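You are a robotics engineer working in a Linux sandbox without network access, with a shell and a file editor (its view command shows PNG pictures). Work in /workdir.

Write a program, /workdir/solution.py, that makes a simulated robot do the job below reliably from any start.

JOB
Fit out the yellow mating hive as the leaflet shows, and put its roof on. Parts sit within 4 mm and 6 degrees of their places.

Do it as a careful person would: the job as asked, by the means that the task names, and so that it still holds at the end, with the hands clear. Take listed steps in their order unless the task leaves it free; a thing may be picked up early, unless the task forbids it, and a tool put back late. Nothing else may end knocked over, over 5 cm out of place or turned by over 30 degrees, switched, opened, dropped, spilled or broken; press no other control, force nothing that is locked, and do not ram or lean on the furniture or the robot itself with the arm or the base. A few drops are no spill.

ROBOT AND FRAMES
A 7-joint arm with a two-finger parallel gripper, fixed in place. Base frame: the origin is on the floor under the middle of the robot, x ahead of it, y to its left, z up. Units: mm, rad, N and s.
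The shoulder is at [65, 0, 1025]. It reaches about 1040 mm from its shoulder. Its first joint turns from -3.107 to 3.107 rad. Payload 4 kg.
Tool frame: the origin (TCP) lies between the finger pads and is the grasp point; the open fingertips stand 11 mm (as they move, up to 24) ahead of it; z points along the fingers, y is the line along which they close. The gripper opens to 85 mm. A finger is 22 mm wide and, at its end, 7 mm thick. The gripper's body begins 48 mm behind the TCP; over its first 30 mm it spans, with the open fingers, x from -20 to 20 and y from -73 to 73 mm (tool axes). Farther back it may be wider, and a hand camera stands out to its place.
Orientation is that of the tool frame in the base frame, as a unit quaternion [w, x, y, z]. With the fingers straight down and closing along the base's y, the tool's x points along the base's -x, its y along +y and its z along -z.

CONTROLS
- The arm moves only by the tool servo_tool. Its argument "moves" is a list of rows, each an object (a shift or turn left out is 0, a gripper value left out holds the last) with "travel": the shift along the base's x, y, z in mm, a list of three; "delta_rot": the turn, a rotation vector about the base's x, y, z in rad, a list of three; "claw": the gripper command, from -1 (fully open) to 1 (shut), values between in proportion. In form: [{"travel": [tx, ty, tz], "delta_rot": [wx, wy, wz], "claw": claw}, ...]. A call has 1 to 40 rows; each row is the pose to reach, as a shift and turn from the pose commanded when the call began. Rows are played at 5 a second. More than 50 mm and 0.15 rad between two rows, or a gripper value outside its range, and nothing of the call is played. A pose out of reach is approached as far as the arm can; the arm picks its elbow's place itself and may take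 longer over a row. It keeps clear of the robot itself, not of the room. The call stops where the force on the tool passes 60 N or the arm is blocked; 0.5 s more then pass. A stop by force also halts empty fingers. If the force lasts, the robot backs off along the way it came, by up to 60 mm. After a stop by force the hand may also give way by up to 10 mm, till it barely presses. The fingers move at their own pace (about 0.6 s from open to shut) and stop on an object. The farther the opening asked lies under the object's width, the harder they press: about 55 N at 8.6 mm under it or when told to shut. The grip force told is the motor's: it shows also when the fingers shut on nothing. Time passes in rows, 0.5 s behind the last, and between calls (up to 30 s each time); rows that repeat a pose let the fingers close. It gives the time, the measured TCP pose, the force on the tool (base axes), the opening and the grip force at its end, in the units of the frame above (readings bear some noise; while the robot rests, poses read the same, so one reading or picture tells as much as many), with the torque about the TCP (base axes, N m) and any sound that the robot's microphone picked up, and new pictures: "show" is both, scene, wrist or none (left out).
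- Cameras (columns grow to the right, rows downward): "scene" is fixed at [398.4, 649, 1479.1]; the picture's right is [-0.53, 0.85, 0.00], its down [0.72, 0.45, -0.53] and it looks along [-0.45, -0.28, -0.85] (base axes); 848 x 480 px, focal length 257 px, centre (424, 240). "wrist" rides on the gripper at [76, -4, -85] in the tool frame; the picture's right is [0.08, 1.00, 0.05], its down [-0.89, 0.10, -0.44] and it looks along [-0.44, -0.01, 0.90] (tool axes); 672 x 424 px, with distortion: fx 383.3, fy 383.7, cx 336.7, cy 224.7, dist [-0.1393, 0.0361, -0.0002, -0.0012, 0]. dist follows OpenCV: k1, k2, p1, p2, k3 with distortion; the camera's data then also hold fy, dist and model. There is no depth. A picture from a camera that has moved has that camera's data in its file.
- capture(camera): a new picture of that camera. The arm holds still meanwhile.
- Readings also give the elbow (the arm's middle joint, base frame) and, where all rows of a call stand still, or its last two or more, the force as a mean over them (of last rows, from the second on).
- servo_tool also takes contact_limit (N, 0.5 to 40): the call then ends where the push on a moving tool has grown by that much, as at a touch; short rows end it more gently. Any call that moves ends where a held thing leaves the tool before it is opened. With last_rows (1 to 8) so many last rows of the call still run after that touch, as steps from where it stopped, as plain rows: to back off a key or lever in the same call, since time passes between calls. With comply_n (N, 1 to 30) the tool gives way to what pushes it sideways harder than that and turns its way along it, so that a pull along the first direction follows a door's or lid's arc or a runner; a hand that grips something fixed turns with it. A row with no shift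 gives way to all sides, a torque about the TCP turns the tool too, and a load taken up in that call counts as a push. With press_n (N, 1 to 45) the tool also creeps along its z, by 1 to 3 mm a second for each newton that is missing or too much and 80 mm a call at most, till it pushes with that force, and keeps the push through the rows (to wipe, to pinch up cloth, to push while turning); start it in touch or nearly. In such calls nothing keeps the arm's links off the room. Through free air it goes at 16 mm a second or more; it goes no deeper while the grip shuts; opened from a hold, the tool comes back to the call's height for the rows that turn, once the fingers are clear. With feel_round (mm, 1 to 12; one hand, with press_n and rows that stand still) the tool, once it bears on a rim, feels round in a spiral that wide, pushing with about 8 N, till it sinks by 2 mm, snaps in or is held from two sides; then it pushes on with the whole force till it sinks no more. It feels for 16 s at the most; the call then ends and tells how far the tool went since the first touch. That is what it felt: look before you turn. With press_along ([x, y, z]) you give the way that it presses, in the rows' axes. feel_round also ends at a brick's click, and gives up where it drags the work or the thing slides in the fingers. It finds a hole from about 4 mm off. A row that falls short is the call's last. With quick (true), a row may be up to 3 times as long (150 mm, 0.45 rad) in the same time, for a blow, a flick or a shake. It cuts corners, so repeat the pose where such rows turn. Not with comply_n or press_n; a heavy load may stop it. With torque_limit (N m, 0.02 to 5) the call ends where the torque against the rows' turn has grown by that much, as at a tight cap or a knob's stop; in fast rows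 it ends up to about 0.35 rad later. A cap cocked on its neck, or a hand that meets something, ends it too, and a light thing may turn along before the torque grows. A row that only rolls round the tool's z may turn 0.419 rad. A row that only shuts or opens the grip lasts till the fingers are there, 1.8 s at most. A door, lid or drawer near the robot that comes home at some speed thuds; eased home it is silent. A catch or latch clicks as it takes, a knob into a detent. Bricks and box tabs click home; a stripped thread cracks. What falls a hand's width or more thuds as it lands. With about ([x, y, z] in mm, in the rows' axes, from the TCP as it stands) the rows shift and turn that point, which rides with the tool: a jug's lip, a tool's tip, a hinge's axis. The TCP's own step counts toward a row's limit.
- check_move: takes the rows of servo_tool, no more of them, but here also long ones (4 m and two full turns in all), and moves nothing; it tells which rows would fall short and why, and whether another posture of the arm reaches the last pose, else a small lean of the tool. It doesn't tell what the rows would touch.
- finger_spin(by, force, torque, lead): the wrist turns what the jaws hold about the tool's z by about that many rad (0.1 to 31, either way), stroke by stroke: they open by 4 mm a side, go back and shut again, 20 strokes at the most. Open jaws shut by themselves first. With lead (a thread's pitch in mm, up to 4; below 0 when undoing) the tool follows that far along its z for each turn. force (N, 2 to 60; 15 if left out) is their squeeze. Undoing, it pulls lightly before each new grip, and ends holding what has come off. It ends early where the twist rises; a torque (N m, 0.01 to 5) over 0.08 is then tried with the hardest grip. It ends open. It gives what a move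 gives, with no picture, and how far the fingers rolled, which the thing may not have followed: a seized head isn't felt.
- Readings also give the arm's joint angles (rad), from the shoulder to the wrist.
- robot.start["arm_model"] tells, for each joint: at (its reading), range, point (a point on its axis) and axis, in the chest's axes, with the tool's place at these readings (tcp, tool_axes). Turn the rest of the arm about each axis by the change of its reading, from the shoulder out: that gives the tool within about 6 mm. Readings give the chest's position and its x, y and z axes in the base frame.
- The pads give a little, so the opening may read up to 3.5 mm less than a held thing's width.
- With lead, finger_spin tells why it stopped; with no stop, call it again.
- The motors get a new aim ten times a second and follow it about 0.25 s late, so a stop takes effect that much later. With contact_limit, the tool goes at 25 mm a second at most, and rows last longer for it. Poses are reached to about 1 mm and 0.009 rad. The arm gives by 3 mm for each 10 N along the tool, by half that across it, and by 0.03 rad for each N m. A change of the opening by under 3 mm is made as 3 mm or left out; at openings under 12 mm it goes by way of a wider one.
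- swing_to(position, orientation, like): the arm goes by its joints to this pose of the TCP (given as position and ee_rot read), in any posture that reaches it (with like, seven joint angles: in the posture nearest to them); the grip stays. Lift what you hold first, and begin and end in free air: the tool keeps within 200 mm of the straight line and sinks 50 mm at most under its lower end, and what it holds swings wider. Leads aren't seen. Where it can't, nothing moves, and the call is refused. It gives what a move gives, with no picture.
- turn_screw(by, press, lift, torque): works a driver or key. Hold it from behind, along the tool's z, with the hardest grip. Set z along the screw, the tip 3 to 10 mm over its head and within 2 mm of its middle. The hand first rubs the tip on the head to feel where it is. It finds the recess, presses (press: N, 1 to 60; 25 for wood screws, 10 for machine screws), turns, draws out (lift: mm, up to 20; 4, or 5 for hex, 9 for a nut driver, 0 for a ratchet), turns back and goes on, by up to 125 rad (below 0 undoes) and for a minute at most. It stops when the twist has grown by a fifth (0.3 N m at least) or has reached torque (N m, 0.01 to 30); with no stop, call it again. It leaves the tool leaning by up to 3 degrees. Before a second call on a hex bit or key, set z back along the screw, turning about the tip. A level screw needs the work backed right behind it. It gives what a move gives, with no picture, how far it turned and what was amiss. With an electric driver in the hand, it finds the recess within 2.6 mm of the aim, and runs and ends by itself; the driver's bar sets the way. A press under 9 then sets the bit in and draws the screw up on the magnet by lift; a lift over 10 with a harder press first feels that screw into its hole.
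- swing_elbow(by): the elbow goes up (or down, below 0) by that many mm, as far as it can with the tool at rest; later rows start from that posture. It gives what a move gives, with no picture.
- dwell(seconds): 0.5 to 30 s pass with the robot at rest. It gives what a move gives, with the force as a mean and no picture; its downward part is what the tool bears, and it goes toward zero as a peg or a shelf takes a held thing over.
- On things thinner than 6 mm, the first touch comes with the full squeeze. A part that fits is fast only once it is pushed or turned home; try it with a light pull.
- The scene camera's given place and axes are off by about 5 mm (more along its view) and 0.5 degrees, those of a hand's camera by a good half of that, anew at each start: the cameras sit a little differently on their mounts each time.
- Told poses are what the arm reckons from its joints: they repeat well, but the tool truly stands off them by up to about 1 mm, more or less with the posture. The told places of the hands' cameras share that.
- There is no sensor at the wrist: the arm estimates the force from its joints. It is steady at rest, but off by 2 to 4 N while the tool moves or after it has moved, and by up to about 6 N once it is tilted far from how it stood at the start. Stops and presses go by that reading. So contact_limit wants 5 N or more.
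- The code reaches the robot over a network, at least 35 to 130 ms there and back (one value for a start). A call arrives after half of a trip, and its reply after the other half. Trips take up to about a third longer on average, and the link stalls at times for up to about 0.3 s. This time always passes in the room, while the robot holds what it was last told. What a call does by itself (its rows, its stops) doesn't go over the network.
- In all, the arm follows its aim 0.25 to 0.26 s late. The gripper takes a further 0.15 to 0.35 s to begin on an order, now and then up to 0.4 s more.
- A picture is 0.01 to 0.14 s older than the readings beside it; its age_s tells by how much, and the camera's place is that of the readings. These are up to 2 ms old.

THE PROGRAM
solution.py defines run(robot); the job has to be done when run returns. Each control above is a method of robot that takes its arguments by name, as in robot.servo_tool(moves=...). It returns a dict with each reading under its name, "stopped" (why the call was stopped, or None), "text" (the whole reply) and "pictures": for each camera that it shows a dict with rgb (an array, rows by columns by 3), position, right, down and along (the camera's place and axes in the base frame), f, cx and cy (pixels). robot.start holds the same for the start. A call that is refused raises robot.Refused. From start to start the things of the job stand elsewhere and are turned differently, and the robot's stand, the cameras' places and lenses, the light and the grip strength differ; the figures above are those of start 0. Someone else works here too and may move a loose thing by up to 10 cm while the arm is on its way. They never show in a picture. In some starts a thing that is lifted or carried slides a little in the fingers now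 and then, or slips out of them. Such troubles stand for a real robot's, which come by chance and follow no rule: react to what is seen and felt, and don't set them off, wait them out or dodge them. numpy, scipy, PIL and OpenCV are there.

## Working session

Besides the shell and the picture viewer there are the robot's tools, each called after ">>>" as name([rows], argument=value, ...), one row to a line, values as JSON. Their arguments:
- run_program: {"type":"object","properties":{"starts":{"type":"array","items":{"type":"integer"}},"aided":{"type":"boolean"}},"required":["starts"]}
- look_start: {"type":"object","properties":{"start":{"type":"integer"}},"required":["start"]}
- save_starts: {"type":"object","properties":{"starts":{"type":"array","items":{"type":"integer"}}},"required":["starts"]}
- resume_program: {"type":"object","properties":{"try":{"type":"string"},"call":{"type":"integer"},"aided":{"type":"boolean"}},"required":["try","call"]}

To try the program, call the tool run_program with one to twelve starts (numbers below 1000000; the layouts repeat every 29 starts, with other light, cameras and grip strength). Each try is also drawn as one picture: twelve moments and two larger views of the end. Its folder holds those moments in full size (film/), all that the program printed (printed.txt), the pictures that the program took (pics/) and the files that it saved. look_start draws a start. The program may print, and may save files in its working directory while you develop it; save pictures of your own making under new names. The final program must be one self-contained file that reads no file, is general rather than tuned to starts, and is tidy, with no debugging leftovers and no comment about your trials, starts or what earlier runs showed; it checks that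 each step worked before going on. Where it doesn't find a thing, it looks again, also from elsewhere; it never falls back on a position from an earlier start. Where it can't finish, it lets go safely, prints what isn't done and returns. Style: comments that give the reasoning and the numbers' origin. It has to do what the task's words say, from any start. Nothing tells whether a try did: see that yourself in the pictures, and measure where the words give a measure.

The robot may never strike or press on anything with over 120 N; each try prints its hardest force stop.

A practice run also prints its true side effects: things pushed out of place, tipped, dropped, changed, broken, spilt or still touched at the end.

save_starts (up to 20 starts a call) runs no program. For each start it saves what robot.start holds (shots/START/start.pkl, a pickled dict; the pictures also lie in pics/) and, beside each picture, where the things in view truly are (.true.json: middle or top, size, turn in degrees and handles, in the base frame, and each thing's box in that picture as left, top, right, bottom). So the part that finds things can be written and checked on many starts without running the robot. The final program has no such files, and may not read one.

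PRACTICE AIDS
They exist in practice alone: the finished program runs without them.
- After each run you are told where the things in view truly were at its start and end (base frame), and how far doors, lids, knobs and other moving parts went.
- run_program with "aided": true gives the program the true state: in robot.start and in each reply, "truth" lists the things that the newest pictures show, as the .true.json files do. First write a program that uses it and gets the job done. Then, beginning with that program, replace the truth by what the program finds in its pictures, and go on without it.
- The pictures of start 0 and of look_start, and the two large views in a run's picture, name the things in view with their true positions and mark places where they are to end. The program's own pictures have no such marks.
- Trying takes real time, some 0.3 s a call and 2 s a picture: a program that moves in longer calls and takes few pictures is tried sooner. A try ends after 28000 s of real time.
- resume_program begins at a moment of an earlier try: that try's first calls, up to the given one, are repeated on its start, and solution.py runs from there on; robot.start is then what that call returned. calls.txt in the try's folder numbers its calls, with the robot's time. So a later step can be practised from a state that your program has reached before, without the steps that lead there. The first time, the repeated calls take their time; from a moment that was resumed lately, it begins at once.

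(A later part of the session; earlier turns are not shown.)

```bash
cd /workdir; cat src/d_scene.py src/e_arm.py
```

```text
# --------------------------------------------------------------------------- finding things

CELL, PLAN = 3.0, 1020      # a plan view's cell, and its half width: a little over the arm's reach
SURE = 0.33                 # the least support at which a fit is believed
FAINT = 0.2                 # the same where something else vouches for it, such as the colour


def on_table(shift, yaw):
    """The spread of a thing that stands on a level surface."""
    return shift, shift, 1, 0.003, 0.003, yaw


def enlarged(image, factor):
    return cv2.resize(np.float32(image), None, fx=factor, fy=factor)


def from_above(view, height, fineness=1):
    """A view's picture cast on a level plane, and a weight that favours steep sight."""
    ticks = np.arange(-PLAN, PLAN, 8 * CELL) + 3.5 * CELL
    points = np.dstack(np.meshgrid(ticks, ticks, height))
    seen = view.sees(points.reshape(-1, 3), view.hand).reshape(points.shape[:2])
    weight = enlarged(seen, 8) ** 4 * enlarged(unit(points - view.T[:3, 3])[..., 2] ** 6, 8)
    return logarithm(view.light(enlarged(view.project(points), 8 * fineness))), weight


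def table_height(views):
    """The height at which neighbouring views agree best on the texture."""
    def agreement(height):
        layers = [from_above(view, height) for view in views]
        signs = [np.sign(cv2.GaussianBlur(c[..., 1], (0, 0), 1.2) - cv2.GaussianBlur(c[..., 1], (0, 0), 4))
                 * (weight > 0.01) for c, weight in layers]
        products = np.multiply(signs[1:], signs[:-1])
        return products.sum() / (abs(products).sum() + 1)

    rough = max(np.arange(600, 900, 15), key=agreement)       # any bench that one stands at
    return float(max(rough + np.arange(-9, 10, 3), key=agreement))


def rectangles(views, size, height, tint, solid):
    """Places and yaws of level rectangles of a size at a height, the likeliest first. They are
    rated by the edges along their four sides, and by standing out in the tint (weights of red,
    green and blue). A solid one also has the tint rising inward across each side."""
    tinted = edges = total = 0
    for view in views:
        colours, weight = from_above(view, height, 2)
        gx, gy = cv2.Sobel(colours, -1, 1, 0) / 8, cv2.Sobel(colours, -1, 0, 1) / 8
        xx, yy, xy = (cv2.transform(g, np.ones((1, 3))) for g in (gx * gx, gy * gy, gx * gy))
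        # With doubled angles, edges add up whichever of their sides is the brighter.
        doubled = np.dstack([xx - yy, 2 * xy]) / (xx + yy + 0.12 ** 2)[..., None]
        edges += enlarged(doubled, 0.5) * weight[..., None]
        tinted += enlarged(colours, 0.5) @ np.float32(tint) * weight
        total += weight
    tinted = (tinted - total * tinted.sum() / total.sum()) / (total + 1e-4)
    layers = cv2.GaussianBlur(np.float32(np.dstack([edges / (total[..., None] + 0.003), tinted])), (0, 0), 1.3)
    a, b = (int(round(side / 2 / CELL)) for side in size)
    best, yaws = np.zeros((2, *total.shape), np.float32)
    for yaw in np.radians(np.arange(0, 180, 5, np.float32)):
        spin = cv2.getRotationMatrix2D((PLAN / CELL, PLAN / CELL), float(np.degrees(yaw)), 1)
        cos, sin, shade = cv2.split(cv2.warpAffine(layers, spin, best.shape))
        across = cos * np.cos(2 * yaw) + sin * np.sin(2 * yaw)
        score = 0
        for axis, half, side in ((1, a, (1, 2 * b + 1)), (0, b, (2 * a + 1, 1))):
            edge = cv2.blur(across if axis else -across, side)
            rise = cv2.blur(cv2.Sobel(shade, -1, axis, 1 - axis), side) * (0.5 if solid else 0)
            score += sum(np.roll(np.sqrt(np.maximum(edge + s * rise, 0)), s * half, axis) for s in SIDES)
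        contrast = cv2.blur(shade, (2 * a + 1, 2 * b + 1)) - cv2.blur(shade, (2 * a + 25, 2 * b + 25))
        score = cv2.warpAffine(score ** 2 * np.sqrt(0.003 + np.maximum(contrast, 0)), spin, best.shape,
                               flags=cv2.WARP_INVERSE_MAP | cv2.INTER_LINEAR)
        yaws[score > best], best = yaw, np.maximum(best, score)
    while best.max() > 0:
        cell = cv2.minMaxLoc(best)[3]
        yield np.array(cell) * CELL - PLAN, yaws[cell[::-1]]
        cv2.circle(best, cell, 6 + min(a, b) // 2, 0, -1)


def laid(kind, rotation):
    """The pose of a model that is turned so and rests at height 0, its middle over the origin."""
    corners = apply(turn(rotation), MODELS[kind].corners)
    return moved(turn(rotation), -(corners.min(0) + corners.max(0) * (1, 1, 0)) / (2, 2, 1))


# How a thing may rest: its pose under the middle of the rectangle that it shows from above, that
# rectangle's size and height, the thing's tint, and whether the rectangle is solid.
GREY, WOOD, RED, GREEN = (-0.6, 0, 1), (0.5, 0.5, 0), (1, -1, 0), (-1, 1.5, -0.5)
RESTS = {
    'roof': [(pose(), (244, 159), 35, (-1, 0.5, 0.5), True)],
    'crown board': [(pose(), (213, 128), 5, WOOD, True)],
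    'hive': [(pose(), (214, 129), 113, (0, 0, 0), False)],     # some benches are as yellow
    'frame': [(pose((0, 0, 21)), (22, 129), 109, WOOD, True)],
    'stand': [(pose(), (170, 139), 8, GREY, False), (pose(), (170, 127), 101, GREY, False)],
    'feeder': [(pose(), (56, 108), 70, GREY, False)],
    'excluder': [(pose((0, 0, SLOT_FLOOR)), (14, 112), 85, GREEN, True)],
    'block': [(pose(), (80, 210), 6, GREY, True)],
    'slide': [(laid('slide', 1.32 * X), (44, 82), 10, RED, True),      # on its knob
              (laid('slide', -np.pi / 2 * X), (44, 82), 10, RED, True)],
}
# Spreads of a part that rests where it is thought to, and of one that may be caught on something.
CLOSELY, ROUGHLY = np.array([(1.7, 1.7, 1.2, 0.025, 0.025, 0.02), (5, 5, 5, 0.09, 0.09, 0.06)])
ONE_WAY_ROUND = ('hive', 'block', 'slide')
STANDING = ('hive', 'roof', 'crown board', 'feeder', 'stand', 'block')


class Scene:
    """What is known of the bench and the things on it."""

    def __init__(self):
        self.things = []
        self.table = 800      # a cautious guess, until it is measured
        self.bench = self.places = None      # the bench as a box, and where things stood on it at first
        self.size = 0.96
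        self.mount_error = pose()      # from the hand camera's told pose to its true one
        self.random = np.random.default_rng(0)

    def all(self, kind):
        return [thing for thing in self.things if thing.kind == kind]

    @property
    def loose(self):
        return [thing for thing in self.things if thing.kind in MODELS and not thing.holder]

    def make(self, kind, T, found=True):
        return Thing(kind, MODELS[kind].scaled(self.size), T, found)

    def within(self, thing, place, yaw=0):
        """A pose given in the measures of a thing's model."""
        return thing.T @ standing(self.size * np.array(place), yaw)

    def guesses(self, kind, views):
        """Poses at which a thing may be: where it was, by what it holds, and by its looks."""
        for thing in self.things:
            if thing.kind == kind and not thing.found:
                yield thing.T
            for y in {('stand', 'frame'): [0], ('block', 'excluder'): span(42.5)}.get((kind, thing.kind), ()):
                place = self.within(thing, (0, y, 0))[:2, 3]
                yield standing((*place, self.table), yaw_of(thing.T) + (y > 0) * np.pi)
        for rest, size, height, tint, solid in RESTS[kind]:
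            found = rectangles(views, self.size * np.array(size), self.table + self.size * height, tint, solid)
            for place, yaw in itertools.islice(found, 6):
                for flip in (0, np.pi)[:1 + (kind in ONE_WAY_ROUND)]:
                    yield standing((*place, self.table), yaw + flip) @ pose(self.size * rest[:3, 3], rest[:3, :3])

    def sighting(self, thing, T, views, spread):
        """Fits a twin of a thing from a pose. Gives by how much its support passes what chance may
        give somewhere on the bench, and the twin."""
        others = [other for other in self.things if other.found and other.kind in MODELS and thing not in (other, other.holder)]
        twin = thing.at(T)
        if any(twin.gap(other) < -14 for other in others):
            return -1, twin
        rating = fit(twin, views, spread)
        if thing.kind not in STANDING or twin.T[2, 2] < 0.999:
            rating = fit(twin, views, 2 * CLOSELY)
        # A pose that is mostly hidden may owe its support to the edges of what hides it.
        points = apply(twin.T, twin.shape.points + twin.shape.out)
        shown, whole = (sum(view.sees(points, view.hand + [twin] + hiding).sum() for view in views) for hiding in (others, []))
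        if shown < 0.3 * whole or any(twin.gap(other) < -7 for other in others):
            return -1, twin
        return rating - (FAINT if thing.kind in HUES else 0.48) - 0.1 * (thing.kind == 'slide'), twin

    def confirm(self, views):
        """Follows loose things that have been nudged, and marks those that are gone from their places."""
        for thing in self.loose:
            if thing.found and sum(line.weight.sum() for line in outlines(views, thing)) > 20:
                margin, twin = self.sighting(thing, thing.T, views, on_table(7, 0.06))
                thing.found = margin > -0.1
                if thing.found:
                    self.shift(thing, twin.T)

    def find(self, kind, views):
        """Looks all over the bench for the things of a kind that are missing. One that shows nowhere
        keeps its pose."""
        missing = [thing for thing in self.all(kind) if not thing.found]
        spread = on_table(25, 0.3) if kind in ('excluder', 'block') else on_table(14, 0.15)
        rated = [self.sighting(missing[0], T, views, spread) for T in self.guesses(kind, views)] if missing else []
        for margin, twin in sorted(rated, key=lambda pair: -pair[0]):
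            if missing and margin > 0 and all(twin.gap(thing) > 0 for thing in self.all(kind) if thing.found):
                nearest = min(missing, key=lambda thing: np.linalg.norm(thing.middle - twin.middle))
                self.shift(nearest, twin.T)
                missing.remove(nearest)

    def update(self, views):
        self.confirm(views)
        for kind in RESTS:
            self.find(kind, views)

    def possible(self, thing, T):
        """Whether a thing has room at a pose, allowing for the errors of the fits."""
        twin = thing.at(T)
        return twin.heights.min() > self.table - 4 and all(
            twin.gap(other) > -6 for other in self.things if other.found and other.kind in MODELS and other is not thing)

    def hunt(self, thing, views, hints):
        """Looks for a thing in any pose near the place where it is thought to be, and at the poses
        in hints. Gives how well the best pose accounts for the pictures, and that pose."""
        known = [other for other in self.things if other.found and other is not thing]
        around = np.append(thing.middle[:2], self.table)
        clues = [Clues(view, known, around) for view in views]
        best, edge_points = (0, thing.T), np.flatnonzero(thing.shape.convex)
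        for T in [*hints, *likely_poses(thing.shape, clues, around, self.random)]:
            twin = thing.at(T)
            rating = [fit(twin, views, spread) for spread in (2 * ROUGHLY, ROUGHLY, CLOSELY)][-1]
            worth = rating * np.mean([clue.rate(thing.shape, edge_points, twin.T[None], 2.5) for clue in clues])
            if self.possible(thing, twin.T) and rating > 0.45 and worth > max(best[0], 0.015):
                best = worth, self.top_up(twin, views) if thing.kind == 'excluder' else twin.T
        return best

    def top_up(self, plate, views):
        """The excluder's outline is the same either way up, but not its slots: they run from 12 to
        44 and from 50 to 81.5 mm. Gives the pose in which the ends that differ show as stripes."""
        stripes = 50 * plate.T[2, 2]      # a good view gives over 100; without one, it has hardly turned over
        for view, height in itertools.product(views, (13.7, 51.5)):
            x = 1.5 * np.sign(apply(inverse(plate.T), view.T[:3, 3])[0])
            points = apply(plate.T, self.size * np.array([(x, y, z) for z in (height, 97 - height) for y in range(-45, 45)]))
            seen = view.sees(points, view.hand + [thing for thing in self.things if thing.kind != plate.kind])
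            shade = logarithm(view.light(view.project(points).reshape(2, -1, 2)))
            stripes += (1, -1) @ abs(shade[:, 2:] - shade[:, :-2]).sum(2) @ seen.reshape(2, -1).all(0)[1:-1]
        return plate.T if stripes > 0 else plate.T @ turn(np.pi * X, plate.shape.middle)

    def find_knob(self, slide, views):
        """The slide's plate looks the same end for end and face down, so a rough fit may have the knob
        at the wrong place. Where the knob shows, the right pose has about 0.1 more support."""
        mirrored = [slide.T @ turn(np.pi * axis, slide.shape.middle * Z) for axis in (X, Y, Z)]
        trials = [(slide.T, [CLOSELY], 0)] + [(T, [CLOSELY], 0.05) for T in mirrored if self.possible(slide, T)]
        best_fit(slide, views, trials, pose(slide.middle))

    def begin(self, views):
        """Starts afresh from the roof, whose plain outline gives a first measure of everything."""
        def assume(table, size, mount_error, T):
            self.table, self.size, self.mount_error = table, size, mount_error
            self.things[:] = [self.make('roof', T)]
            for view in views:
                view.T = view.told @ mount_error
            return self.things[0]

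        trials, table = [], table_height(views)
        assume(table, 0.96, pose(), pose())
        for T, size in itertools.product(self.guesses('roof', views), (0.93, 0.96, 0.99)):
            roof = assume(table, size, pose(), T)
            fit(roof, views, on_table(14, 0.15))
            self.calibrate(views, (8, 8, 6, 4, 3))
            rating = support(outlines(views, roof)) * (abs(self.size - 0.96) < 0.12)
            trials.append((rating, self.table, self.size, self.mount_error, roof.T))
        assume(*max(trials, key=lambda trial: trial[0])[1:])

    def refit(self, thing, views, least=SURE):
        """Brings the pose of a thing up to date. Tells whether enough of it was in view for that."""
        before = thing.T
        if thing.kind in STANDING and abs(before[2, 3] - self.table) < 4 and before[2, 2] > 0.999:
            T = standing((*before[:2, 3], self.table), yaw_of(before))
            trials = [(T, [on_table(4, 0.03)], 0), (T, [on_table(15, 0.1), on_table(3, 0.02)], 0.1)]
        else:
            trials = [(before, [CLOSELY], 0), (before, [on_table(6, 0.06), CLOSELY], 0.05),
                      (before, [ROUGHLY], 0.09), (moved(before, 6 * Z), [2 * ROUGHLY, CLOSELY], 0.13)]
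        best_fit(thing, views, trials, pose(thing.middle))
        # Each view counts by itself, as the thing may have been moved between them.
        ratings = [shows(line.view, thing) for line in outlines(views, thing) if line.weight.sum() > 20]
        T, thing.T = thing.T, before
        if ratings:
< truncated lines 260-301 >
...st[:20], 0)
        steps = Shape(size * np.array([(span(230), (0.72 * z - 10, 200), (z, z + 27)) for z in range(0, 270, 27)]))
        T = standing(far * level(bearing) + self.table * Z, bearing + askew - np.pi / 2)
        self.things.append(Thing('leaflet', steps, T))

    def find_bench(self, views):
        """Finds the bench's front edge and its ends, as the lines beyond the things along most of
        which the colour changes."""
        self.places = [thing.middle for thing in self.loose if thing.found]
        corners = np.vstack([apply(thing.T, thing.shape.corners) for thing in self.loose if thing.found])
        layers = [from_above(view, self.table) for view in views]
        colours = sum(c * w[..., None] for c, w in layers) / sum(w[..., None] + 1e-9 for _, w in layers)

        def edge(angle):
            outward, along = level(angle), level(angle + np.pi / 2)
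            offsets = max(corners @ outward) + np.arange(-12, 330, CELL)
            stretch = np.sort(corners @ along)
            points = offsets[:, None, None] * outward + np.linspace(stretch[0] * along, stretch[-1] * along, 40)
            strips = cv2.remap(colours, np.float32((points[..., :2] + PLAN) / CELL), None, cv2.INTER_LINEAR)
            change = np.linalg.norm(np.median(strips[2:] - strips[:-2], axis=1), axis=1)
            first = np.argmax(change >= min(change.max(), 0.3))      # other furniture may lie beyond
            return change[first:first + 3].max(), offsets[first + 1 + change[first:first + 3].argmax()]

        angle = max(np.arange(0.75 * np.pi, 1.5 * np.pi, 0.003), key=edge)
        left, front, right = (edge(angle + quarter * np.pi / 2)[1] for quarter in (-1, 0, 1))
        box = (front - PLAN, front + 4), (-left, right), (-self.table, 0)      # the edge is known to 4 mm
        self.bench = Thing('bench', Shape([box]), standing(self.table * Z, angle))

    def inset(self, place):
        """How far a place lies behind the bench's front edge."""
        return self.bench.shape.hi[0, 0] - apply(inverse(self.bench.T), place)[0]

    def align(self, view):
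        """Shifts a view onto the things as they are known, for as long as the mount is not."""
        lines = [line for thing in self.things if thing.kind in STANDING for line in outlines([view], thing)]
        if lines:
            frame = pose(np.vstack([line.project().points for line in lines]).mean(0))
            step = search(lines, frame, np.array([14, 14, 14, 0.015, 0.015, 0.02]))
            view.T = nudged(view.T, frame, -step)

    def calibrate(self, views, reaches):
        """Adjusts together the camera's mount, the bench's height, the kit's size and the places
        of the things that stand on the bench. Each view may be off a little by itself, too."""
        things = list({thing: 0 for view in views for thing in view.things if thing.kind in STANDING})
        first = 8 + 6 * len(views)
        spread = np.array([3] * 3 + [0.006] * 3 + [15, 0.04] + ([0.3] * 3 + [0.0007] * 3) * len(views)
                          + [10, 10, 0.1] * len(things))
        for thing in things:
            thing.T = standing((*thing.T[:2, 3], self.table), yaw_of(thing.T))
        for reach in reaches:
            gone = np.zeros(len(spread))
            gone[:6] = np.hstack(difference(pose(), self.mount_error))
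            blocks, matches = [], []
            for v, view in enumerate(views):
                own = slice(8 + 6 * v, 14 + 6 * v)
                gone[own] = np.hstack(difference(pose(), inverse(view.told @ self.mount_error) @ view.T))
                for t, thing in enumerate(things):
                    for line in outlines([view], thing) if thing in view.things else ():
                        matches.append(line.match(reach))
                        A = np.zeros((len(line.weight), len(spread)))
                        A[:, :6] = A[:, own] = -line.leverage(view.T)
                        A[:, 6] = line.gain[:, 2]
                        A[:, 7] = (line.gain * (line.points - thing.T[:3, 3])).sum(1) / self.size
                        A[:, first + 3 * t:first + 3 * t + 3] = line.leverage(thing.T)[:, (0, 1, 5)]
                        blocks.append(A)
            if not matches:
                return
            weight, offset = np.hstack(matches)
            step = robust_step(np.vstack(blocks), offset, weight, gone, spread, reach)
            self.mount_error = nudged(self.mount_error, self.mount_error, step[:6])
            self.table, self.size = self.table + step[6], self.size + step[7]
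            for view, own in zip(views, step[8:first].reshape(-1, 6)):
                view.T = nudged(view.T, view.T, step[:6] + own)
            for thing, (x, y, yaw) in zip(things, step[first:].reshape(-1, 3)):
                thing.T = thing.T @ standing((x, y, 0), yaw)
            for thing in {*things, *self.things}:
                thing.T = moved(thing.T, step[6] * Z)
                if thing.kind in MODELS:
                    thing.shape = MODELS[thing.kind].scaled(self.size)


# -------------------------------------------------------------------------------------- arm

class Trouble(Exception):
    """A step did not work; the message tells what was seen or felt."""


TOUCH, BUMP = 6, 14     # N: the force reading wanders by 4 N, and by more on long or tilting moves
DOWNWARD = pose(axes=np.diag([1.0, -1, -1]))     # fingers down, the camera on the side of +x
MAST = np.array([-115, 174])      # the robot's own mast, from the shoulder
MAST_ROOM = 85                    # the radii of the mast and of a link, and a little air
ROBOT = Shape([(span(70), span(70), (-285, 70)), (span(35, MAST[0]), span(35, MAST[1]), (-285, 900)),
               ((-150, 105), (-135, 213), (-1025, -285))])      # the arm's foot, the mast, the pedestal


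def bent(roll, bend):
    """The rotation of a pair of joints: about the link, then across it."""
    c, s, C, S = np.cos(roll), np.sin(roll), np.cos(bend), np.sin(bend)
    return np.array([[c * C, -s, c * S], [s * C, c, s * S], [-S, 0, C]])


def pointing(direction, near):
    """Roll and bend that point a link, with the roll within a quarter turn of near."""
    roll, bend = np.arctan2(direction[1], direction[0]), np.arctan2(np.hypot(*direction[:2]), direction[2])
    return (roll, bend) if abs(wrap(roll - near)) < np.pi / 2 else (wrap(roll + np.pi), -bend)


def mast_room(elbows, wrist):
    """The air between the links and the mast, whose head is 50 mm wider, for each of the elbows."""
    along = np.linspace(0, 1, 12)[:, None, None]
    links = np.vstack([along * elbows, elbows + along * (wrist - elbows)])
    return (np.linalg.norm(links[..., :2] - MAST, axis=2) - np.clip(links[..., 2] - 330, 0, 50)).min(0) - MAST_ROOM


class Arm:
    """Moves the tool, and tells which poses are in reach with the elbow up."""

    def __init__(self, robot):
        self.robot = robot
        self.read(robot.start)
        self.aim = self.T
        model = robot.start['arm_model']
        chest = pose(robot.start['chest position'], np.array(robot.start['chest axes']).T)
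        joints = apply(chest, model['point'])
        self.shoulder = np.append(joints[0][:2], joints[1][2])
        self.upper = np.linalg.norm(joints[3] - joints[1])
        self.lower = np.linalg.norm(joints[5] - joints[3])
        self.hand = np.linalg.norm(apply(chest, model['tcp']) - joints[5])
        self.limits = np.array(model['range'])[:, 1]
        self.stretch = self.upper + self.lower - 8     # leaves the elbow bent by 0.3 rad

    def read(self, reply):
        self.reply = reply
        self.T = pose(reply['position'], Rotation.from_quat(np.roll(reply['ee_rot'], -1)).as_matrix())
        self.opening = reply['grip_width']
        self.angles = np.array(reply['joint angles'])

    def bearing(self, place):
        return np.arctan2(place[1] - self.shoulder[1], place[0] - self.shoulder[0])

    def wrist(self, T):
        return T[:3, 3] - self.hand * T[:3, 2] - self.shoulder

    def elbow(self, T):
        """The elbow, from the shoulder, as high as the mast allows; and the room left there."""
        wrist = self.wrist(T)
        far, ahead = min(np.linalg.norm(wrist), self.stretch), unit(wrist)
        part = (far ** 2 + self.upper ** 2 - self.lower ** 2) / (2 * far)
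        right = unit(np.cross(ahead, Z)) * np.sqrt(max(self.upper ** 2 - part ** 2, 1))
        swivel = np.arange(0, 0.95, 0.1)[:, None]
        elbows = part * ahead + np.cos(swivel) * np.cross(right, ahead) + np.sin(swivel) * right
        room = mast_room(elbows, wrist)
        best = np.minimum(room, 25).argmax()
        return elbows[best], room[best]

    def joints(self, T, near=np.zeros(7)):
        """The joint angles for a pose. Of the wrist's two postures, that nearer to near is taken."""
        wrist, elbow = self.wrist(T), self.elbow(T)[0]
        first = pointing(elbow, np.arctan2(wrist[1], wrist[0]))
        forearm = unit(wrist - elbow) @ bent(*first)
        second = np.arctan2(forearm[1], forearm[0]), np.arccos(forearm[2])
        R = bent(*first) @ bent(*second)
        third = pointing(T[:3, 2] @ R, -near[4])
        x = -T[:3, 0] @ R @ bent(*third)
        return np.array([*first, *second, *third, np.arctan2(x[1], x[0])]) * (1, 1, -1, 1, -1, 1, -1)

    def tool(self, q):
        upper = bent(q[0], q[1])
        lower = upper @ bent(-q[2], q[3])
        R = lower @ bent(-q[4], q[5]) @ bent(np.pi - q[6], 0)
        return pose(self.shoulder + self.upper * upper[:, 2] + self.lower * lower[:, 2] + self.hand * R[:, 2], R)

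    def slack(self, T):
        """How far a pose is from the arm's nearest limit, in mm (0.01 rad count as 1 mm); below
        0 it is out of reach. A straight wrist counts as a limit, as the joints flip there."""
        wrist = self.wrist(T)
        reach = min(self.stretch - np.linalg.norm(wrist), np.linalg.norm(wrist[:2]) - 170)
        if reach < 0:
            return reach
        q = self.joints(T)
        joints = (self.limits - abs(q) - (0.2, 0.2, 0.2, 0.08, 0.2, 0.05, 0.2)).min()
        return min(reach, 2 * self.elbow(T)[1], 100 * joints, 100 * (abs(q[5]) - 0.2))

    def drawn_in(self, T):
        """The pose, shifted level toward the shoulder or away from it as far as the arm's reach asks for."""
        for step in np.minimum(np.arange(1, 35), 10):
            wrist, spare = self.wrist(T), self.limits - self.joints(T)
            if np.linalg.norm(wrist) < self.stretch and min(spare[3], spare[5]) > 0.05:
                break
            T = moved(T, (-step if spare[3] > 0.05 else step) * unit(wrist * [1, 1, 0]))
        return T

    def plumb_line(self, low, start, end):
        """Poses above a low one, from one height of the TCP to another, drawn in where they must be."""
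        heights = np.linspace(start, end, int(abs(end - start) / 15) + 2)
        return [self.drawn_in(moved(low, (height - low[2, 3]) * Z)) for height in heights]

    def steered(self, q, place):
        """A posture with its shoulder and elbow turned so that the TCP comes as near a place as it can."""
        free = np.eye(7)[[0, 1, 3]]
        for _ in range(8):
            tcp = self.tool(q)[:3, 3]
            slopes = np.array([self.tool(q + 1e-3 * joint)[:3, 3] - tcp for joint in free]) * 1e3
            q = q + np.linalg.solve(slopes @ slopes.T + 50 ** 2 * np.eye(3), slopes @ (place - tcp)) @ free     # damped
            q[3] = np.clip(q[3], 0.3, self.limits[3] - 0.08)
        return q

    def mast_room(self, q):
        return mast_room(self.upper * bent(*q[:2])[:, 2], self.wrist(self.tool(q)))[0]

    def swing(self, angles):
        """Goes to a posture with all joints turning evenly. Left to itself the arm lets its elbow
        drift sideways until it meets the mast; this way the posture is known at all times. Short
        stretches keep the tool as near the straight line as swing_to demands."""
        if self.mast_room(self.angles) < 5:
            self.line(turn(-0.13 * Z, self.shoulder) @ self.aim)      # close to the mast swing_to balks
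        count = int(abs(angles - self.angles).max() / 1.3) + 1
        for q in np.linspace(self.angles, angles, count + 1)[1:]:
            if not self.swung(q):
                for between in np.linspace(self.angles, q, 5)[1:]:
                    if not self.swung(between):
                        self.move(self.tool(between))

    def swung(self, q):
        """Tells whether one call of swing_to has reached a posture."""
        T = self.tool(q)
        quaternion = np.roll(Rotation.from_matrix(T[:3, :3]).as_quat(), 1)
        try:
            self.read(self.robot.swing_to(position=T[:3, 3].tolist(), orientation=quaternion.tolist(), like=q.tolist()))
        except self.robot.Refused:
            return False
        return self.arrived(T)

    def arrived(self, T):
        """Rows count from the last aim; after a stop or a shortfall, from where the tool got to."""
        shift, rotation = difference(self.T, T)
        done = not self.reply['stopped'] and np.linalg.norm(shift) < 6 and np.linalg.norm(rotation) < 0.05
        self.aim = T if done and 'out of reach' not in self.reply['text'] else self.T
        if 'left the tool' in self.reply['text']:
            raise Trouble('the part has slipped out of the fingers')
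        return done

    def play(self, poses, **options):
        rows = [{'travel': shift.tolist(), 'delta_rot': rotation.tolist()}
                for shift, rotation in (difference(self.aim, T) for T in poses)]
        self.read(self.robot.servo_tool(moves=rows, **options))
        return self.arrived(poses[-1])

    def line(self, T, pace=20, **options):
        """Goes straight to a pose, by at most pace mm a row. Tells whether it got there."""
        start = self.aim
        shift, rotation = difference(start, T)
        count = int(max(np.linalg.norm(shift) / pace, np.linalg.norm(rotation) / 0.1)) + 1
        for poses in np.array_split(waypoints(start, T, count), (count + 39) // 40):
            if not self.play(poses, **options):
                if "on the row's line" in self.reply['text']:
                    share = difference(start, self.T)[0] @ shift / max(shift @ shift, 1)
                    self.aim = moved(start, share * shift, share * rotation)
                return False
        return True

    def insist(self, arrived):
        if not arrived:
            raise Trouble('the hand has met something' if self.reply['stopped'] else 'the arm fell short of its aim')

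    def move(self, T, pace=20, **options):
        self.insist(self.line(T, pace, **options))

    def hoist(self, T):
        """Goes up or down to a pose, along the plumb line of the lower end."""
        low = min(T, self.aim, key=lambda end: end[2, 3])
        self.insist(self.play(self.plumb_line(low, self.aim[2, 3], T[2, 3]), contact_limit=BUMP))

    def grip(self, opening):
        self.read(self.robot.servo_tool(moves=[{'claw': float(np.clip(1 - 2 * opening / WIDEST, -1, 1))}]))
        self.arrived(self.aim)
```

```bash
cd /workdir; cat src/f_plan.py
```

```text
# --------------------------------------------------------------------------------- planning

BACK_OFF = 45       # the fingers come in and draw back along their axis by this much
HOVER = 25          # the air under a part where its free travel begins and ends
SPARE = (24, 16, 10, 6, 3.5)      # the fingers come in wider than a part by as much of this as there is room for
BRINK = 19          # a part that juts over the bench's edge keeps its middle this far inside
STRADDLE = 44       # the opening with which the fingertips drag a plate

# Where a part is taken from above: the closing axis, the width and top of what is gripped, how
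# far down the fingers may reach, and the places along it.
HANDLES = {'excluder': (X, 3, 97, 26, (0, -15, 15, -30, 30)), 'feeder': (Y, 12, 92, 22, (0,)),
           'frame': (X, 22, 88, 11, (0, -15, 15, -30, 30)), 'crown board': (Y, 18, 19, 12.3, (0, -20, 20)),
           'roof': (Y, 22, 53, 16, (0, -20, 20))}

# A grip: the tool's pose in the part's frame, the width held, what speaks against it, and whether
# the pads lie flat on the part; one that is not firm only serves to lay the part down elsewhere.
# A scoop is the pose by which the grip is tilted and shifted while the fingers go round the part.
Grip = namedtuple('Grip', 'T width cost firm scoop', defaults=(True, None))
# Where a part goes: the thing that takes it (or none) and its pose in that thing's frame (or the
# base's); the length of the way in; the height under which it is past every edge that could catch
# it; its play along its x and y; the height from which it has to sink in by itself; and the shift
# that frees it before it can be lifted.
Seat = namedtuple('Seat', 'holder T depth home play drop aside', defaults=(0, 6, (0, 0), 0, 0 * Z))
# Turns, either way, with which a part can be set down on its way to being righted. The roof stands
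# on a wall and its eaves; the crown board is let go as low as the hand can get, and settles flat.
TOPPLED = {'frame': [np.pi / 2 * Y], 'feeder': [np.pi / 2 * X, np.pi / 2 * Y],
           'crown board': [0.45 * X, 0.3 * Y], 'roof': [1.483 * X, 1.483 * Y]}


def grips_of(kind, size):
    def both_ways(axis, width, tip, lean, cost, skew=(0, 0, 0)):
        ahead = turn(lean * axis)[:3, :3] @ -Z
        place = tip - tip_ahead(size * width) * ahead
        return [Grip(turn(skew, tip) @ pose(place, np.column_stack([np.cross(s * axis, ahead), s * axis, ahead])),
                     size * width, cost + 100 * np.linalg.norm(skew), not any(skew)) for s in SIDES]

    grips = []
    if kind == 'slide':
        # By the knob, with the pads 1.5 mm off the plate: only this grip clears the hive.
        for lean in np.radians((-22, -15, -10, -5, 0, 10, 20, 30, 40, 50, 60, 75, 90, 110, 130)):
            off = 1.5 * size + 1.5 + PAD * abs(np.cos(lean)) + 19 * max(-lean, 0)
            grips += both_ways(X, 16, size * (75 - 7 * np.cos(lean)) * Z - off * Y, lean,
                               max(10 * (lean - 0.2), 60 * (0.2 - lean)))
        # By its edges from behind, when it lies on the knob; in a far or tight spot also askew.
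        # Tilted sideways, the higher finger has to come first, or the plate tips away under it.
        for lean in -np.radians(np.arange(15, 130, 10)):
            ahead = turn(lean * X)[:3, :3] @ -Z
            for height in (70, 54, 38):
                grips += both_ways(X, 44, size * height * Z + (height / 10 + 1) * ahead, lean, (70 - height) / 2)
            for s in SIDES if lean < -1 else ():
                grips += both_ways(X, 51, size * (76 * Z + 9.7 * ahead) - 3 * s * X, lean, 20, 0.2 * s * Z)
                for height in (70, 60, 50):
                    grips += both_ways(X, 51, size * height * Z + 6 * ahead, lean, (70 - height) / 2, 0.25 * s * Y)
        return grips
    axis, width, top, depth, places = HANDLES[kind]
    for lean, place in itertools.product(np.radians(np.arange(-42, 43, 7)), places):
        sunk = size * depth - PAD * abs(np.sin(lean))
        tip = (size * top - sunk) * Z + (place + np.tan(lean) * sunk / 2) * np.cross(Z, axis)
        grips += both_ways(axis, width, tip, lean, 60 * abs(lean) + abs(place))
    return grips


def scoops_of(part):
    """Grips on an edge of a plate that stands off the bench or juts over it, for where a level hand
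    has no room. The hand points downward; its lower pad passes 2.5 mm under the edge and tips it up."""
    lo, hi = part.shape.lo[0], part.shape.hi[0]
    normal, *axes = np.eye(3)[np.argsort(hi - lo)]
    tilts = (-0.7, -0.35, 0.35, 0.7) if part.kind in ('excluder', 'crown board') else ()
    for tilt, axis, end, place, s in itertools.product(tilts, axes, SIDES, (0, -0.27, 0.27), SIDES):
        ahead, along = end * axis, np.cross(normal, end * axis)
        edge = (lo + hi) / 2 + (hi - lo) * (place * along - ahead / 2)
        T = pose(edge + (16 - tip_ahead(0)) * ahead, np.column_stack([s * along, s * normal, ahead]))
        scoop = turn(tilt * along, edge) @ pose(np.sign(tilt) * (SPARE[0] / 2 - 2.5) * normal)
        yield Grip(T, (hi - lo) @ normal, 60 + 40 * abs(tilt) + 55 * abs(place), scoop=scoop)


def entered(part, seat, grip):
    """The seat of a part as a grip meets it. A scoop meets it as if its far edge were sunk into
    the bench, and then shifts until that edge is where it really lies."""
    if grip.scoop is None:
        return seat
    sunk = part.at(seat.T @ grip.scoop)
    far_edge = part.shape.corners[sunk.heights.argmin()]
    return seat._replace(T=sunk.T, aside=apply(seat.T, far_edge) - apply(sunk.T, far_edge))


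def seat_pose(seat):
    return seat.holder.T @ seat.T if seat.holder else seat.T


def misfit(part, seats):
    """How far a part is from the nearest of its seats, as a share of the 4 mm and 6 degrees that
    are allowed. The heights of all its corners count too, as they tell of an edge that is caught."""
    def share(seated):
        angle = np.linalg.norm(difference(seated.T, part.T)[1])
        return max(np.linalg.norm(part.middle - seated.middle) / 4, np.degrees(angle) / 6,
                   abs(part.heights - seated.heights).max() / 4.5)

    return min(share(part.at(seat_pose(seat))) for seat in seats)


class Planner:
    """Chooses grips, viewpoints and routes that are in reach and touch nothing."""

    def __init__(self, arm, scene, mount):
        self.arm, self.scene, self.mount = arm, scene, mount
        self.held = self.grip = None      # the part in the fingers, and how they hold it
        self.tried = []                   # the grips that have been used, each with its part
        self.tallest = RIM                # the height that is kept clear of, whatever has been seen

    def hand(self, T, opening, pads=True):
        return Thing('hand', hand_shape(round(opening, 1), tuple(self.mount[:3, 3]), pads), T)

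    def room(self, body, part):
        """The least distance from a body to any thing other than the part."""
        return min(body.gap(thing) for thing in self.scene.things if thing is not part)

    def opening(self, part, T, width):
        """How wide the fingers can stand round a part, and the room that is left then."""
        for extra in SPARE:
            room = self.room(self.hand(T, width + extra), part)
            if room > extra / 4:
                break
        return width + extra, room + extra / 2

    def merit(self, part, seat, grip):
        """How well a grip suits a part in a seat and on its way out; -inf if not at all."""
        tool = pose(seat.drop * Z) @ seat_pose(seat) @ grip.T
        if tool[2, 2] > 0.1 or seat.aside[2] < 0 or seat.holder and not grip.firm:
            return -np.inf
        poses = moved(tool, seat.aside + (seat.depth - seat.drop + HOVER) * Z), tool @ pose(-BACK_OFF * Z), tool
        slack, air = 40, self.hand(tool, grip.width).gap(self.scene.bench)
        for T in poses:
            if air < 1 or (slack := min(slack, self.arm.slack(T))) < 0:
                return -np.inf
        body = min(self.room(self.hand(T, grip.width + 12, pads=False), part) for T in poses)
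        # A skewed grip is the last resort, and may use up the margin that the hand's boxes have.
        if body < (1 if grip.firm else -5) or np.ptp([self.arm.joints(T) for T in poses], axis=0).max() > 1.4:
            return -np.inf
        fingers, seated = min(self.opening(part, tool, grip.width)[1], air), part.at(tool @ inverse(grip.T))
        # Drawn back, the hand has to get past the part on its way down or up.
        if fingers < 1 or any(self.hand(moved(poses[1], up * Z), grip.width + 12).gap(seated) < 3 for up in (14, 30)):
            return -np.inf
        # At the end of its reach the arm cannot lift straight up, so the part may brush past something.
        low, top = poses[0], tool[2, 3] + self.ceiling(part) + 15 - seated.heights.min()
        if self.arm.slack(moved(low, (top - low[2, 3]) * Z)) < 0 and any(
                self.room(part.at(T @ inverse(grip.T)), part) < -1 for T in self.arm.plumb_line(low, low[2, 3], top)):
            return -np.inf
        cost = grip.cost + 30 * (1 + tool[2, 2]) + 0.02 * np.linalg.norm(seated.middle - part.middle)
        return 8 * np.sqrt(slack) + 3 * min(body, 12) + 4 * min(fingers, 10) - cost

    def hindrance(self, part, aside=0 * Z):
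        """How deep a part would cut into other things if it were shifted aside and then lifted."""
        way = np.vstack([np.linspace(0 * Z, aside, 12), aside + np.arange(4, 130, 4)[:, None] * Z])
        near = [thing for thing in self.scene.things if thing is not part and thing.found and part.gap(thing) < 110]
        gaps = np.reshape([part.at(pose(shift) @ part.T).gap(thing) for shift in way for thing in near], (len(way), -1))
        return (np.minimum(gaps[0], 0) - gaps).max(initial=0)

    def present_seat(self, part):
        """Where a part is now. One that has fallen under something has to come out sideways. It
        is out when it has 12 mm of air to everything."""
        aside = 0 * Z
        if self.hindrance(part) > 3:
            aside = min([aside] + [length * unit(level(azimuth) + slope * Z) for length, azimuth, slope in
                                   itertools.product((12, 25, 50, 90), np.arange(12) * np.pi / 6, (0.05, 0.6, 2))],
                        key=lambda aside: self.hindrance(part, aside) + 0.02 * np.linalg.norm(aside))
        others = [thing for thing in self.scene.things if thing is not part and thing.found]
        for depth in range(0, 130, 5):
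            raised = part.at(moved(part.T, aside + (depth + HOVER - 8) * Z))
            if all(raised.gap(other) > 12 for other in others):
                break
        return Seat(None, part.T, depth, 10, (0.5, 0.5), 0, aside)

    def makeshift_grips(self, part):
        """Grips from all round on every bar and wall of a part, for when it has fallen. The fingers
        go as deep as adds to their hold and as the rest of the part lets them."""
        pad = np.array(list(itertools.product(np.arange(1 - PAD, PAD, 2), [0], np.arange(-1, -20, -2))))
        for (lo, hi), a in itertools.product(zip(part.shape.lo, part.shape.hi), range(3)):
            (axis, u, v), width = np.roll(np.eye(3), -a, axis=0), hi[a] - lo[a]
            for lean, place, s in itertools.product(np.arange(24) * np.pi / 12, (-0.33, 0, 0.33), SIDES):
                ahead = np.cos(lean) * u + np.sin(lean) * v + 1e-9
                centre = (lo + hi) / 2 + place * (hi - lo) * np.cross(axis, ahead)
                entry = pose(centre + ahead * np.minimum((lo - centre) / ahead, (hi - centre) / ahead).max(),
                             np.column_stack([np.cross(s * axis, ahead), s * axis, ahead]))
                grip, held = None, 35      # in square mm: a corner of the pad will do for these light parts
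                for depth in (-3, 0, 3, 6, 9, 14, 20) if 2.5 < width < WIDEST - 15 else ():
                    T, spots = entry @ pose((depth - tip_ahead(width)) * Z), apply(entry, pad + depth * Z)
                    area = 4 * ((lo < spots) & (spots < hi)).all(1).sum()
                    if self.hand(T, width + 10).gap(part.at(pose())) < 0.3:
                        break
                    if area > 1.15 * held:
                        lever = np.linalg.norm(entry[:3, 3] - part.shape.middle)
                        grip, held = Grip(T, width, 30 + (300 + 3 * lever) / np.sqrt(area)), area
                if grip:
                    yield grip

    def choose(self, part, stages):
        """The grip and the seat for a part's next move. The first of the stages lists the seats
        in which it is to end. Where no one grip suits both ends of the way, it goes by a seat of
        the next stage, and so on, and is taken anew there. A grip that the part has had counts less."""
        @functools.lru_cache(None)
        def carried(stage, g):
            """The best merit of the way on with a grip, and the seat to which it leads first."""
            merits = [self.merit(part, seat, grips[g]) for seat in stages[stage]]
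            return max((merit + resting(stage, s) if stage and merit > -np.inf else merit, s)
                       for s, merit in enumerate(merits))

        @functools.lru_cache(None)
        def resting(stage, s):
            onward = [carried(stage - 1, g)[0] for g in range(len(grips))]
            return max(merit + self.merit(part, stages[stage][s], grip) if merit > -np.inf else merit
                       for merit, grip in zip(onward, grips))

        spare = [grip.T for thing, grip in self.tried if thing is part]
        here, stages, grips = self.present_seat(part), list(filter(None, stages)), []
        for more in grips_of(part.kind, self.scene.size), self.makeshift_grips(part), scoops_of(part):
            grips += more
            resting.cache_clear()
            taking = [self.merit(part, entered(part, here, grip), grip) - 25 * sum(np.allclose(grip.T, T) for T in spare)
                      for grip in grips]
            for stage, seats in enumerate(stages):
                merit, g = max((merit + carried(stage, g)[0] if merit > -np.inf else merit, g)
                               for g, merit in enumerate(taking))
                if merit > -np.inf:
                    return grips[g], seats[carried(stage, g)[1]]
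        return None, None

    def bodies(self, T):
        """The hand at a pose, with what it holds."""
        hand = self.hand(T, round(self.arm.opening))
        return [hand, self.held.at(T @ inverse(self.grip.T))] if self.held else [hand]

    def ceiling(self, part):
        """The top of the tallest loose thing other than the part. Above that height the way stays
        free even if someone moves a thing."""
        tops = [thing.heights.max() for thing in self.scene.things if thing.kind in MODELS and thing is not part]
        return max([self.scene.table + self.tallest] + tops)

    def headroom(self, T):
        return min(body.heights.min() for body in self.bodies(T)) - self.ceiling(self.held)

    def aloft(self, T):
        fixed = [thing for thing in self.scene.things if thing.kind not in MODELS]
        return self.headroom(T) > 8 and all(body.gap(thing) > 0 for body in self.bodies(T) for thing in fixed)

    def above(self, T, air=15):
        return self.arm.drawn_in(moved(T, max(air - self.headroom(T), 0) * Z))

    def routes(self, goal):
        """Lists of postures that lead to a pose, the best first. Joints that turn evenly may swing a
        part out over the floor, so a part goes along a straight line, in stretches too short to
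        gather speed. Failing that, the way is direct, or makes a detour upward and inward."""
        arm = self.arm
        start, end = arm.tool(arm.angles), arm.joints(goal)
        if self.held:
            count = int(max(abs(end - arm.angles).max() / 0.45, np.linalg.norm(difference(start, goal)[0]) / 120)) + 2
            for air in (15, 40, 90):
                stops = []
                for q, T in zip(np.linspace(arm.angles, end, count)[1:-1], waypoints(start, goal, count - 1)):
                    for _ in range(3):
                        q = arm.steered(q, T[:3, 3])
                        T = moved(T, max(air - self.headroom(arm.tool(q)), 0) * Z)
                    stops.append(q)
                if all(arm.mast_room(q) > 5 for q in stops):
                    yield stops + [end]
        yield [end]
        for air, inward in ((55, 0), (95, 40), (145, 80), (145, 0), (205, 140), (205, 0), (295, 0)):
            detour = [self.above(moved(T, -inward * level(arm.bearing(T[:3, 3]))), air) for T in (start, goal)]
            yield [arm.joints(T, near) for T, near in zip(detour, (arm.angles, end)) if arm.slack(T) > -10] + [end]

    def route(self, goal):
        """Postures that lead to a pose, with the hand aloft all the way."""
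        for stops in self.routes(goal):
            if all(self.aloft(self.arm.tool(q)) for a, b in zip([self.arm.angles] + stops, stops)
                   for q in np.linspace(a, b, int(10 * abs(b - a).max()) + 3)[1:]):
                return stops
        raise Trouble('the arm has no free way there')

    def sighting(self, eye, direction, spin):
        """The tool's pose with the camera at eye. The direction shows a little above the
        picture's middle, clear of the fingers."""
        gaze = self.mount[:3, :3] @ unit(np.array([0, -0.13, 1]))
        T = turn(swing(-Z, direction)) @ turn(spin * Z) @ DOWNWARD @ turn(swing(gaze, Z))
        return moved(T, eye - T[:3, :3] @ self.mount[:3, 3])

    def viewpoint(self, thing, wanted):
        """A pose aloft that shows a thing, as nearly as may be from the wanted side."""
        others = [other for other in self.scene.things if other is not thing]
        points = apply(thing.T, thing.shape.points[::7] + thing.shape.out[::7])
        rated = []
        for pitch, azimuth in itertools.product((0.15, 0.45, 0.75), np.arange(12) * np.pi / 6):
            side = np.cos(pitch) * Z + np.sin(pitch) * level(azimuth)
            # The camera is 110 mm behind the fingertips, and these stay above everything.
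            distance = max(150 + thing.shape.radius, (self.ceiling(None) + 150 - thing.middle[2]) / side[2])
            eye = thing.middle + distance * side
            hidden = np.any([other.hides(eye, points) for other in others], axis=0).mean()
            for spin in np.arange(8) * np.pi / 4:
                T = self.sighting(eye, -side, spin)
                if self.arm.slack(T) > 0:
                    way = abs(self.arm.joints(T) - self.arm.angles).max()
                    rated.append((unit(wanted) @ side - 0.5 * hidden - 0.03 * way - 0.2 * T[2, 2], T))
        for _, T in sorted(rated, key=lambda pair: -pair[0]):
            if self.aloft(moved(T, -7 * Z)):
                return T
        raise Trouble(f'no viewpoint of the {thing.kind} is in reach')

    def lookout(self, goal, thing, view):
        """A pose over the bench, and little out of the way to a goal, from which a thing shows past
        the held part."""
        view, points = copy.copy(view), apply(thing.T, thing.shape.points[::9])

        def worth(T):
            view.T = T @ self.mount
            way = np.linalg.norm([difference(self.arm.aim, T), difference(T, goal)], axis=2).sum(0) @ (1, 60)
            return min(view.sees(points, self.bodies(T)).mean(), 0.4) - way / 1500

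        turned = [moved(goal, rotation=spin * Z) for spin in np.arange(12) * np.pi / 6]
        poses = [self.above(moved(T, (T[:3, :3] @ (x, s * y, 0)) * (1, 1, 0)), 20)
                 for T, s, x, y in itertools.product(turned, SIDES, (0, -70, 70), (150, 200, 250))]
        for T in sorted(poses, key=worth, reverse=True):
            if self.arm.slack(T) > -5 and self.aloft(T) and self.scene.inset(T[:3, 3]) > 70:
                return T
        raise Trouble(f'no viewpoint of the {thing.kind} is in reach')

    def clearings(self, part):
        """Seats on the bare bench for a part, in each way that it can rest there and be taken up again."""
        places = [(a + b) / 2 for a, b in itertools.combinations_with_replacement(self.scene.places, 2)]
        rests = [rest for rest, *_ in RESTS[part.kind]] + [turn(s * tip) for tip in TOPPLED.get(part.kind, ()) for s in SIDES]

        def laid_at(place, yaw=0, rest=rests[0]):
            twin = part.at(turn(yaw * Z) @ rest)
            return moved(twin.T, np.append((place - twin.middle)[:2], self.scene.table - twin.heights.min()))

        def freedom(place):
            far = np.linalg.norm((place - self.arm.shoulder)[:2])     # the hand can lean most at mid reach
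            return min(self.room(part.at(laid_at(place)), part), self.scene.inset(place) - 40, 90) - 0.2 * abs(far - 620)

        chosen = []
        for place in sorted(places, key=freedom, reverse=True):
            if len(chosen) < 5 and all(np.linalg.norm(place - other) > 90 for other in chosen):
                chosen.append(place)
        poses = [laid_at(*way) for way in itertools.product(chosen, np.arange(12) * np.pi / 6, rests)]
        return [Seat(None, T) for T in poses if self.room(part.at(T), part) > 15]


class Haul:
    """Plans how the fingertips drag a fallen plate to the bench's front edge, where it can be taken
    by its faces. A cell counts steps inward from the edge, along it, and about the vertical."""
    STEP, TURNS = 18, 24
    # How far off the plate's middle the hand may touch it, how it may lean, and how it may be turned.
    TOUCHES = list(itertools.product((0, -28, 28), sorted(np.arange(-6, 7) * 0.15, key=abs), range(TURNS)))

    def __init__(self, plan, part, seats):
        self.plan, self.part, self.bench = plan, part, plan.scene.bench
        self.grips = [grip for grip in [*scoops_of(part), *plan.makeshift_grips(part)]
                      if any(plan.merit(part, seat, grip) > -np.inf for seat in seats)]
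        self.tilt = swing(Z, part.T[:3, 0] * np.sign(part.T[2, 0]))
        self.flat = moved(turn(-self.tilt, part.middle) @ part.T, (plan.scene.table + 1.5 - part.middle[2]) * Z)
        self.start = (plan.scene.inset(part.middle) - BRINK) / self.STEP, 0, 0
        self.footprint = Shape([np.transpose([part.shape.lo[0] - 40 * X, part.shape.hi[0] + 40 * X])])
        self.touch, self.crowding = functools.lru_cache(None)(self.touch), functools.lru_cache(None)(self.crowding)
        self.way = self.cheapest_way()

    def dragged(self, i, j, k):
        shift = self.bench.T[:3, :2] @ (self.start[0] - i, j) * self.STEP
        return pose(shift) @ turn(2 * np.pi * k / self.TURNS * Z, self.part.middle)

    def touch(self, off, lean, *cell):
        """The tool's pose with the fingertips on the plate in a cell, if that is free and in reach.
        At the edge, a touch off the middle might tip the plate over."""
        plan = self.plan
        T = (self.dragged(*cell) @ pose(self.part.middle + off * X) @ DOWNWARD @ turn(lean * Y)
             @ pose((PAD * np.sign(lean), 0, -tip_ahead(STRADDLE))))
        free = (cell[0] >= 2 or not off) and all(
            plan.arm.slack(U) > 0 and plan.room(plan.hand(U, STRADDLE), self.part) > 1 for U in (T, moved(T, 70 * Z)))
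        return T if free else None

    def stretches(self, way):
        """For each touch, the tool's poses along a way for as far as it serves."""
        for off, lean, spin in self.TOUCHES:
            poses = (self.touch(off, lean, i, j, (k + spin) % self.TURNS) for i, j, k in way)
            yield list(itertools.takewhile(lambda T: T is not None, poses))

    def gaps(self, cell, things):
        """The air that the plate has in a cell: to the things, and to the bench's two ends."""
        plate = Thing(self.part.kind, self.footprint, self.dragged(*cell) @ self.flat)
        along = apply(inverse(self.bench.T) @ plate.T, plate.shape.corners)[:, 1]
        return np.array([*map(plate.gap, things), along.min() - self.bench.shape.lo[0, 1],
                         self.bench.shape.hi[0, 1] - along.max()])

    def crowding(self, *cell):
        """By how much the plate lacks 10 mm of air. The slide counts little, as it can be set aside."""
        things = [thing for thing in self.plan.scene.things if thing is not self.part]
        return np.clip(10 - self.gaps(cell, things), 0, [4 if thing.kind == 'slide' else 99 for thing in things] + [99, 99])

    def sweeps(self, thing):
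        return any(self.gaps(cell, [thing])[0] < 8 for cell in self.way[2:])

    def offered(self, *cell):
        """Whether the plate can go from a cell into its seat."""
        plate = self.part.at(self.dragged(*cell) @ self.flat)
        seat = Seat(None, plate.T, RIM * (self.plan.room(plate, self.part) < 16))
        return plate.T[:3, 2] @ self.bench.T[:3, 0] > 0.2 and any(
            self.plan.merit(self.part, entered(self.part, seat, grip), grip) > -np.inf for grip in self.grips)

    def cheapest_way(self):
        """Brushing past a thing is dear, and is allowed only if that shifts it by 18 mm at most.
        At the end the plate has to be in reach even if it arrives a little short and askew."""
        queue, done = [(0, [self.start], np.inf)], set()
        while queue:
            cost, way, allowed = heapq.heappop(queue)
            i, j, k = way[-1]
            if i < 0 < len(way) - 1 or way[-1] in done:
                continue
            crowding = self.crowding(i, j, k % (self.TURNS // 2))
            if any(crowding > allowed) or all(len(poses) < len(way[-2:]) for poses in self.stretches(way[:-3:-1])):
                continue
            if i == 0 and crowding.max() < 5 and self.offered(0.2, j, k - 0.4) and self.offered(0.2, j, k + 0.4):
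                return way
            done.add(way[-1])
            for move in itertools.product((-1, 0, 1), repeat=3):
                cell = round(i) + move[0], j + move[1], (k + move[2]) % self.TURNS
                onward = np.linalg.norm(move) * (1 + crowding @ crowding / 8) + move[0]      # the last term steers toward the edge
                heapq.heappush(queue, (cost + onward, way + [cell], np.maximum(crowding + 1, 28)))
        raise Trouble(f'the {self.part.kind} can be neither gripped nor dragged to the edge of the bench')

    def next_leg(self):
        """The tool's poses for as far as one touch serves. A plate that is propped up will slide
        under the fingers, so it goes only a short way, and not to the edge."""
        way = self.way[:13]
        if np.linalg.norm(self.tilt) > 0.15:
            way = [cell for cell in way[:6] if cell[0] >= min(self.start[0] - 1, 3)]
        return max(self.stretches(way), key=len)
```

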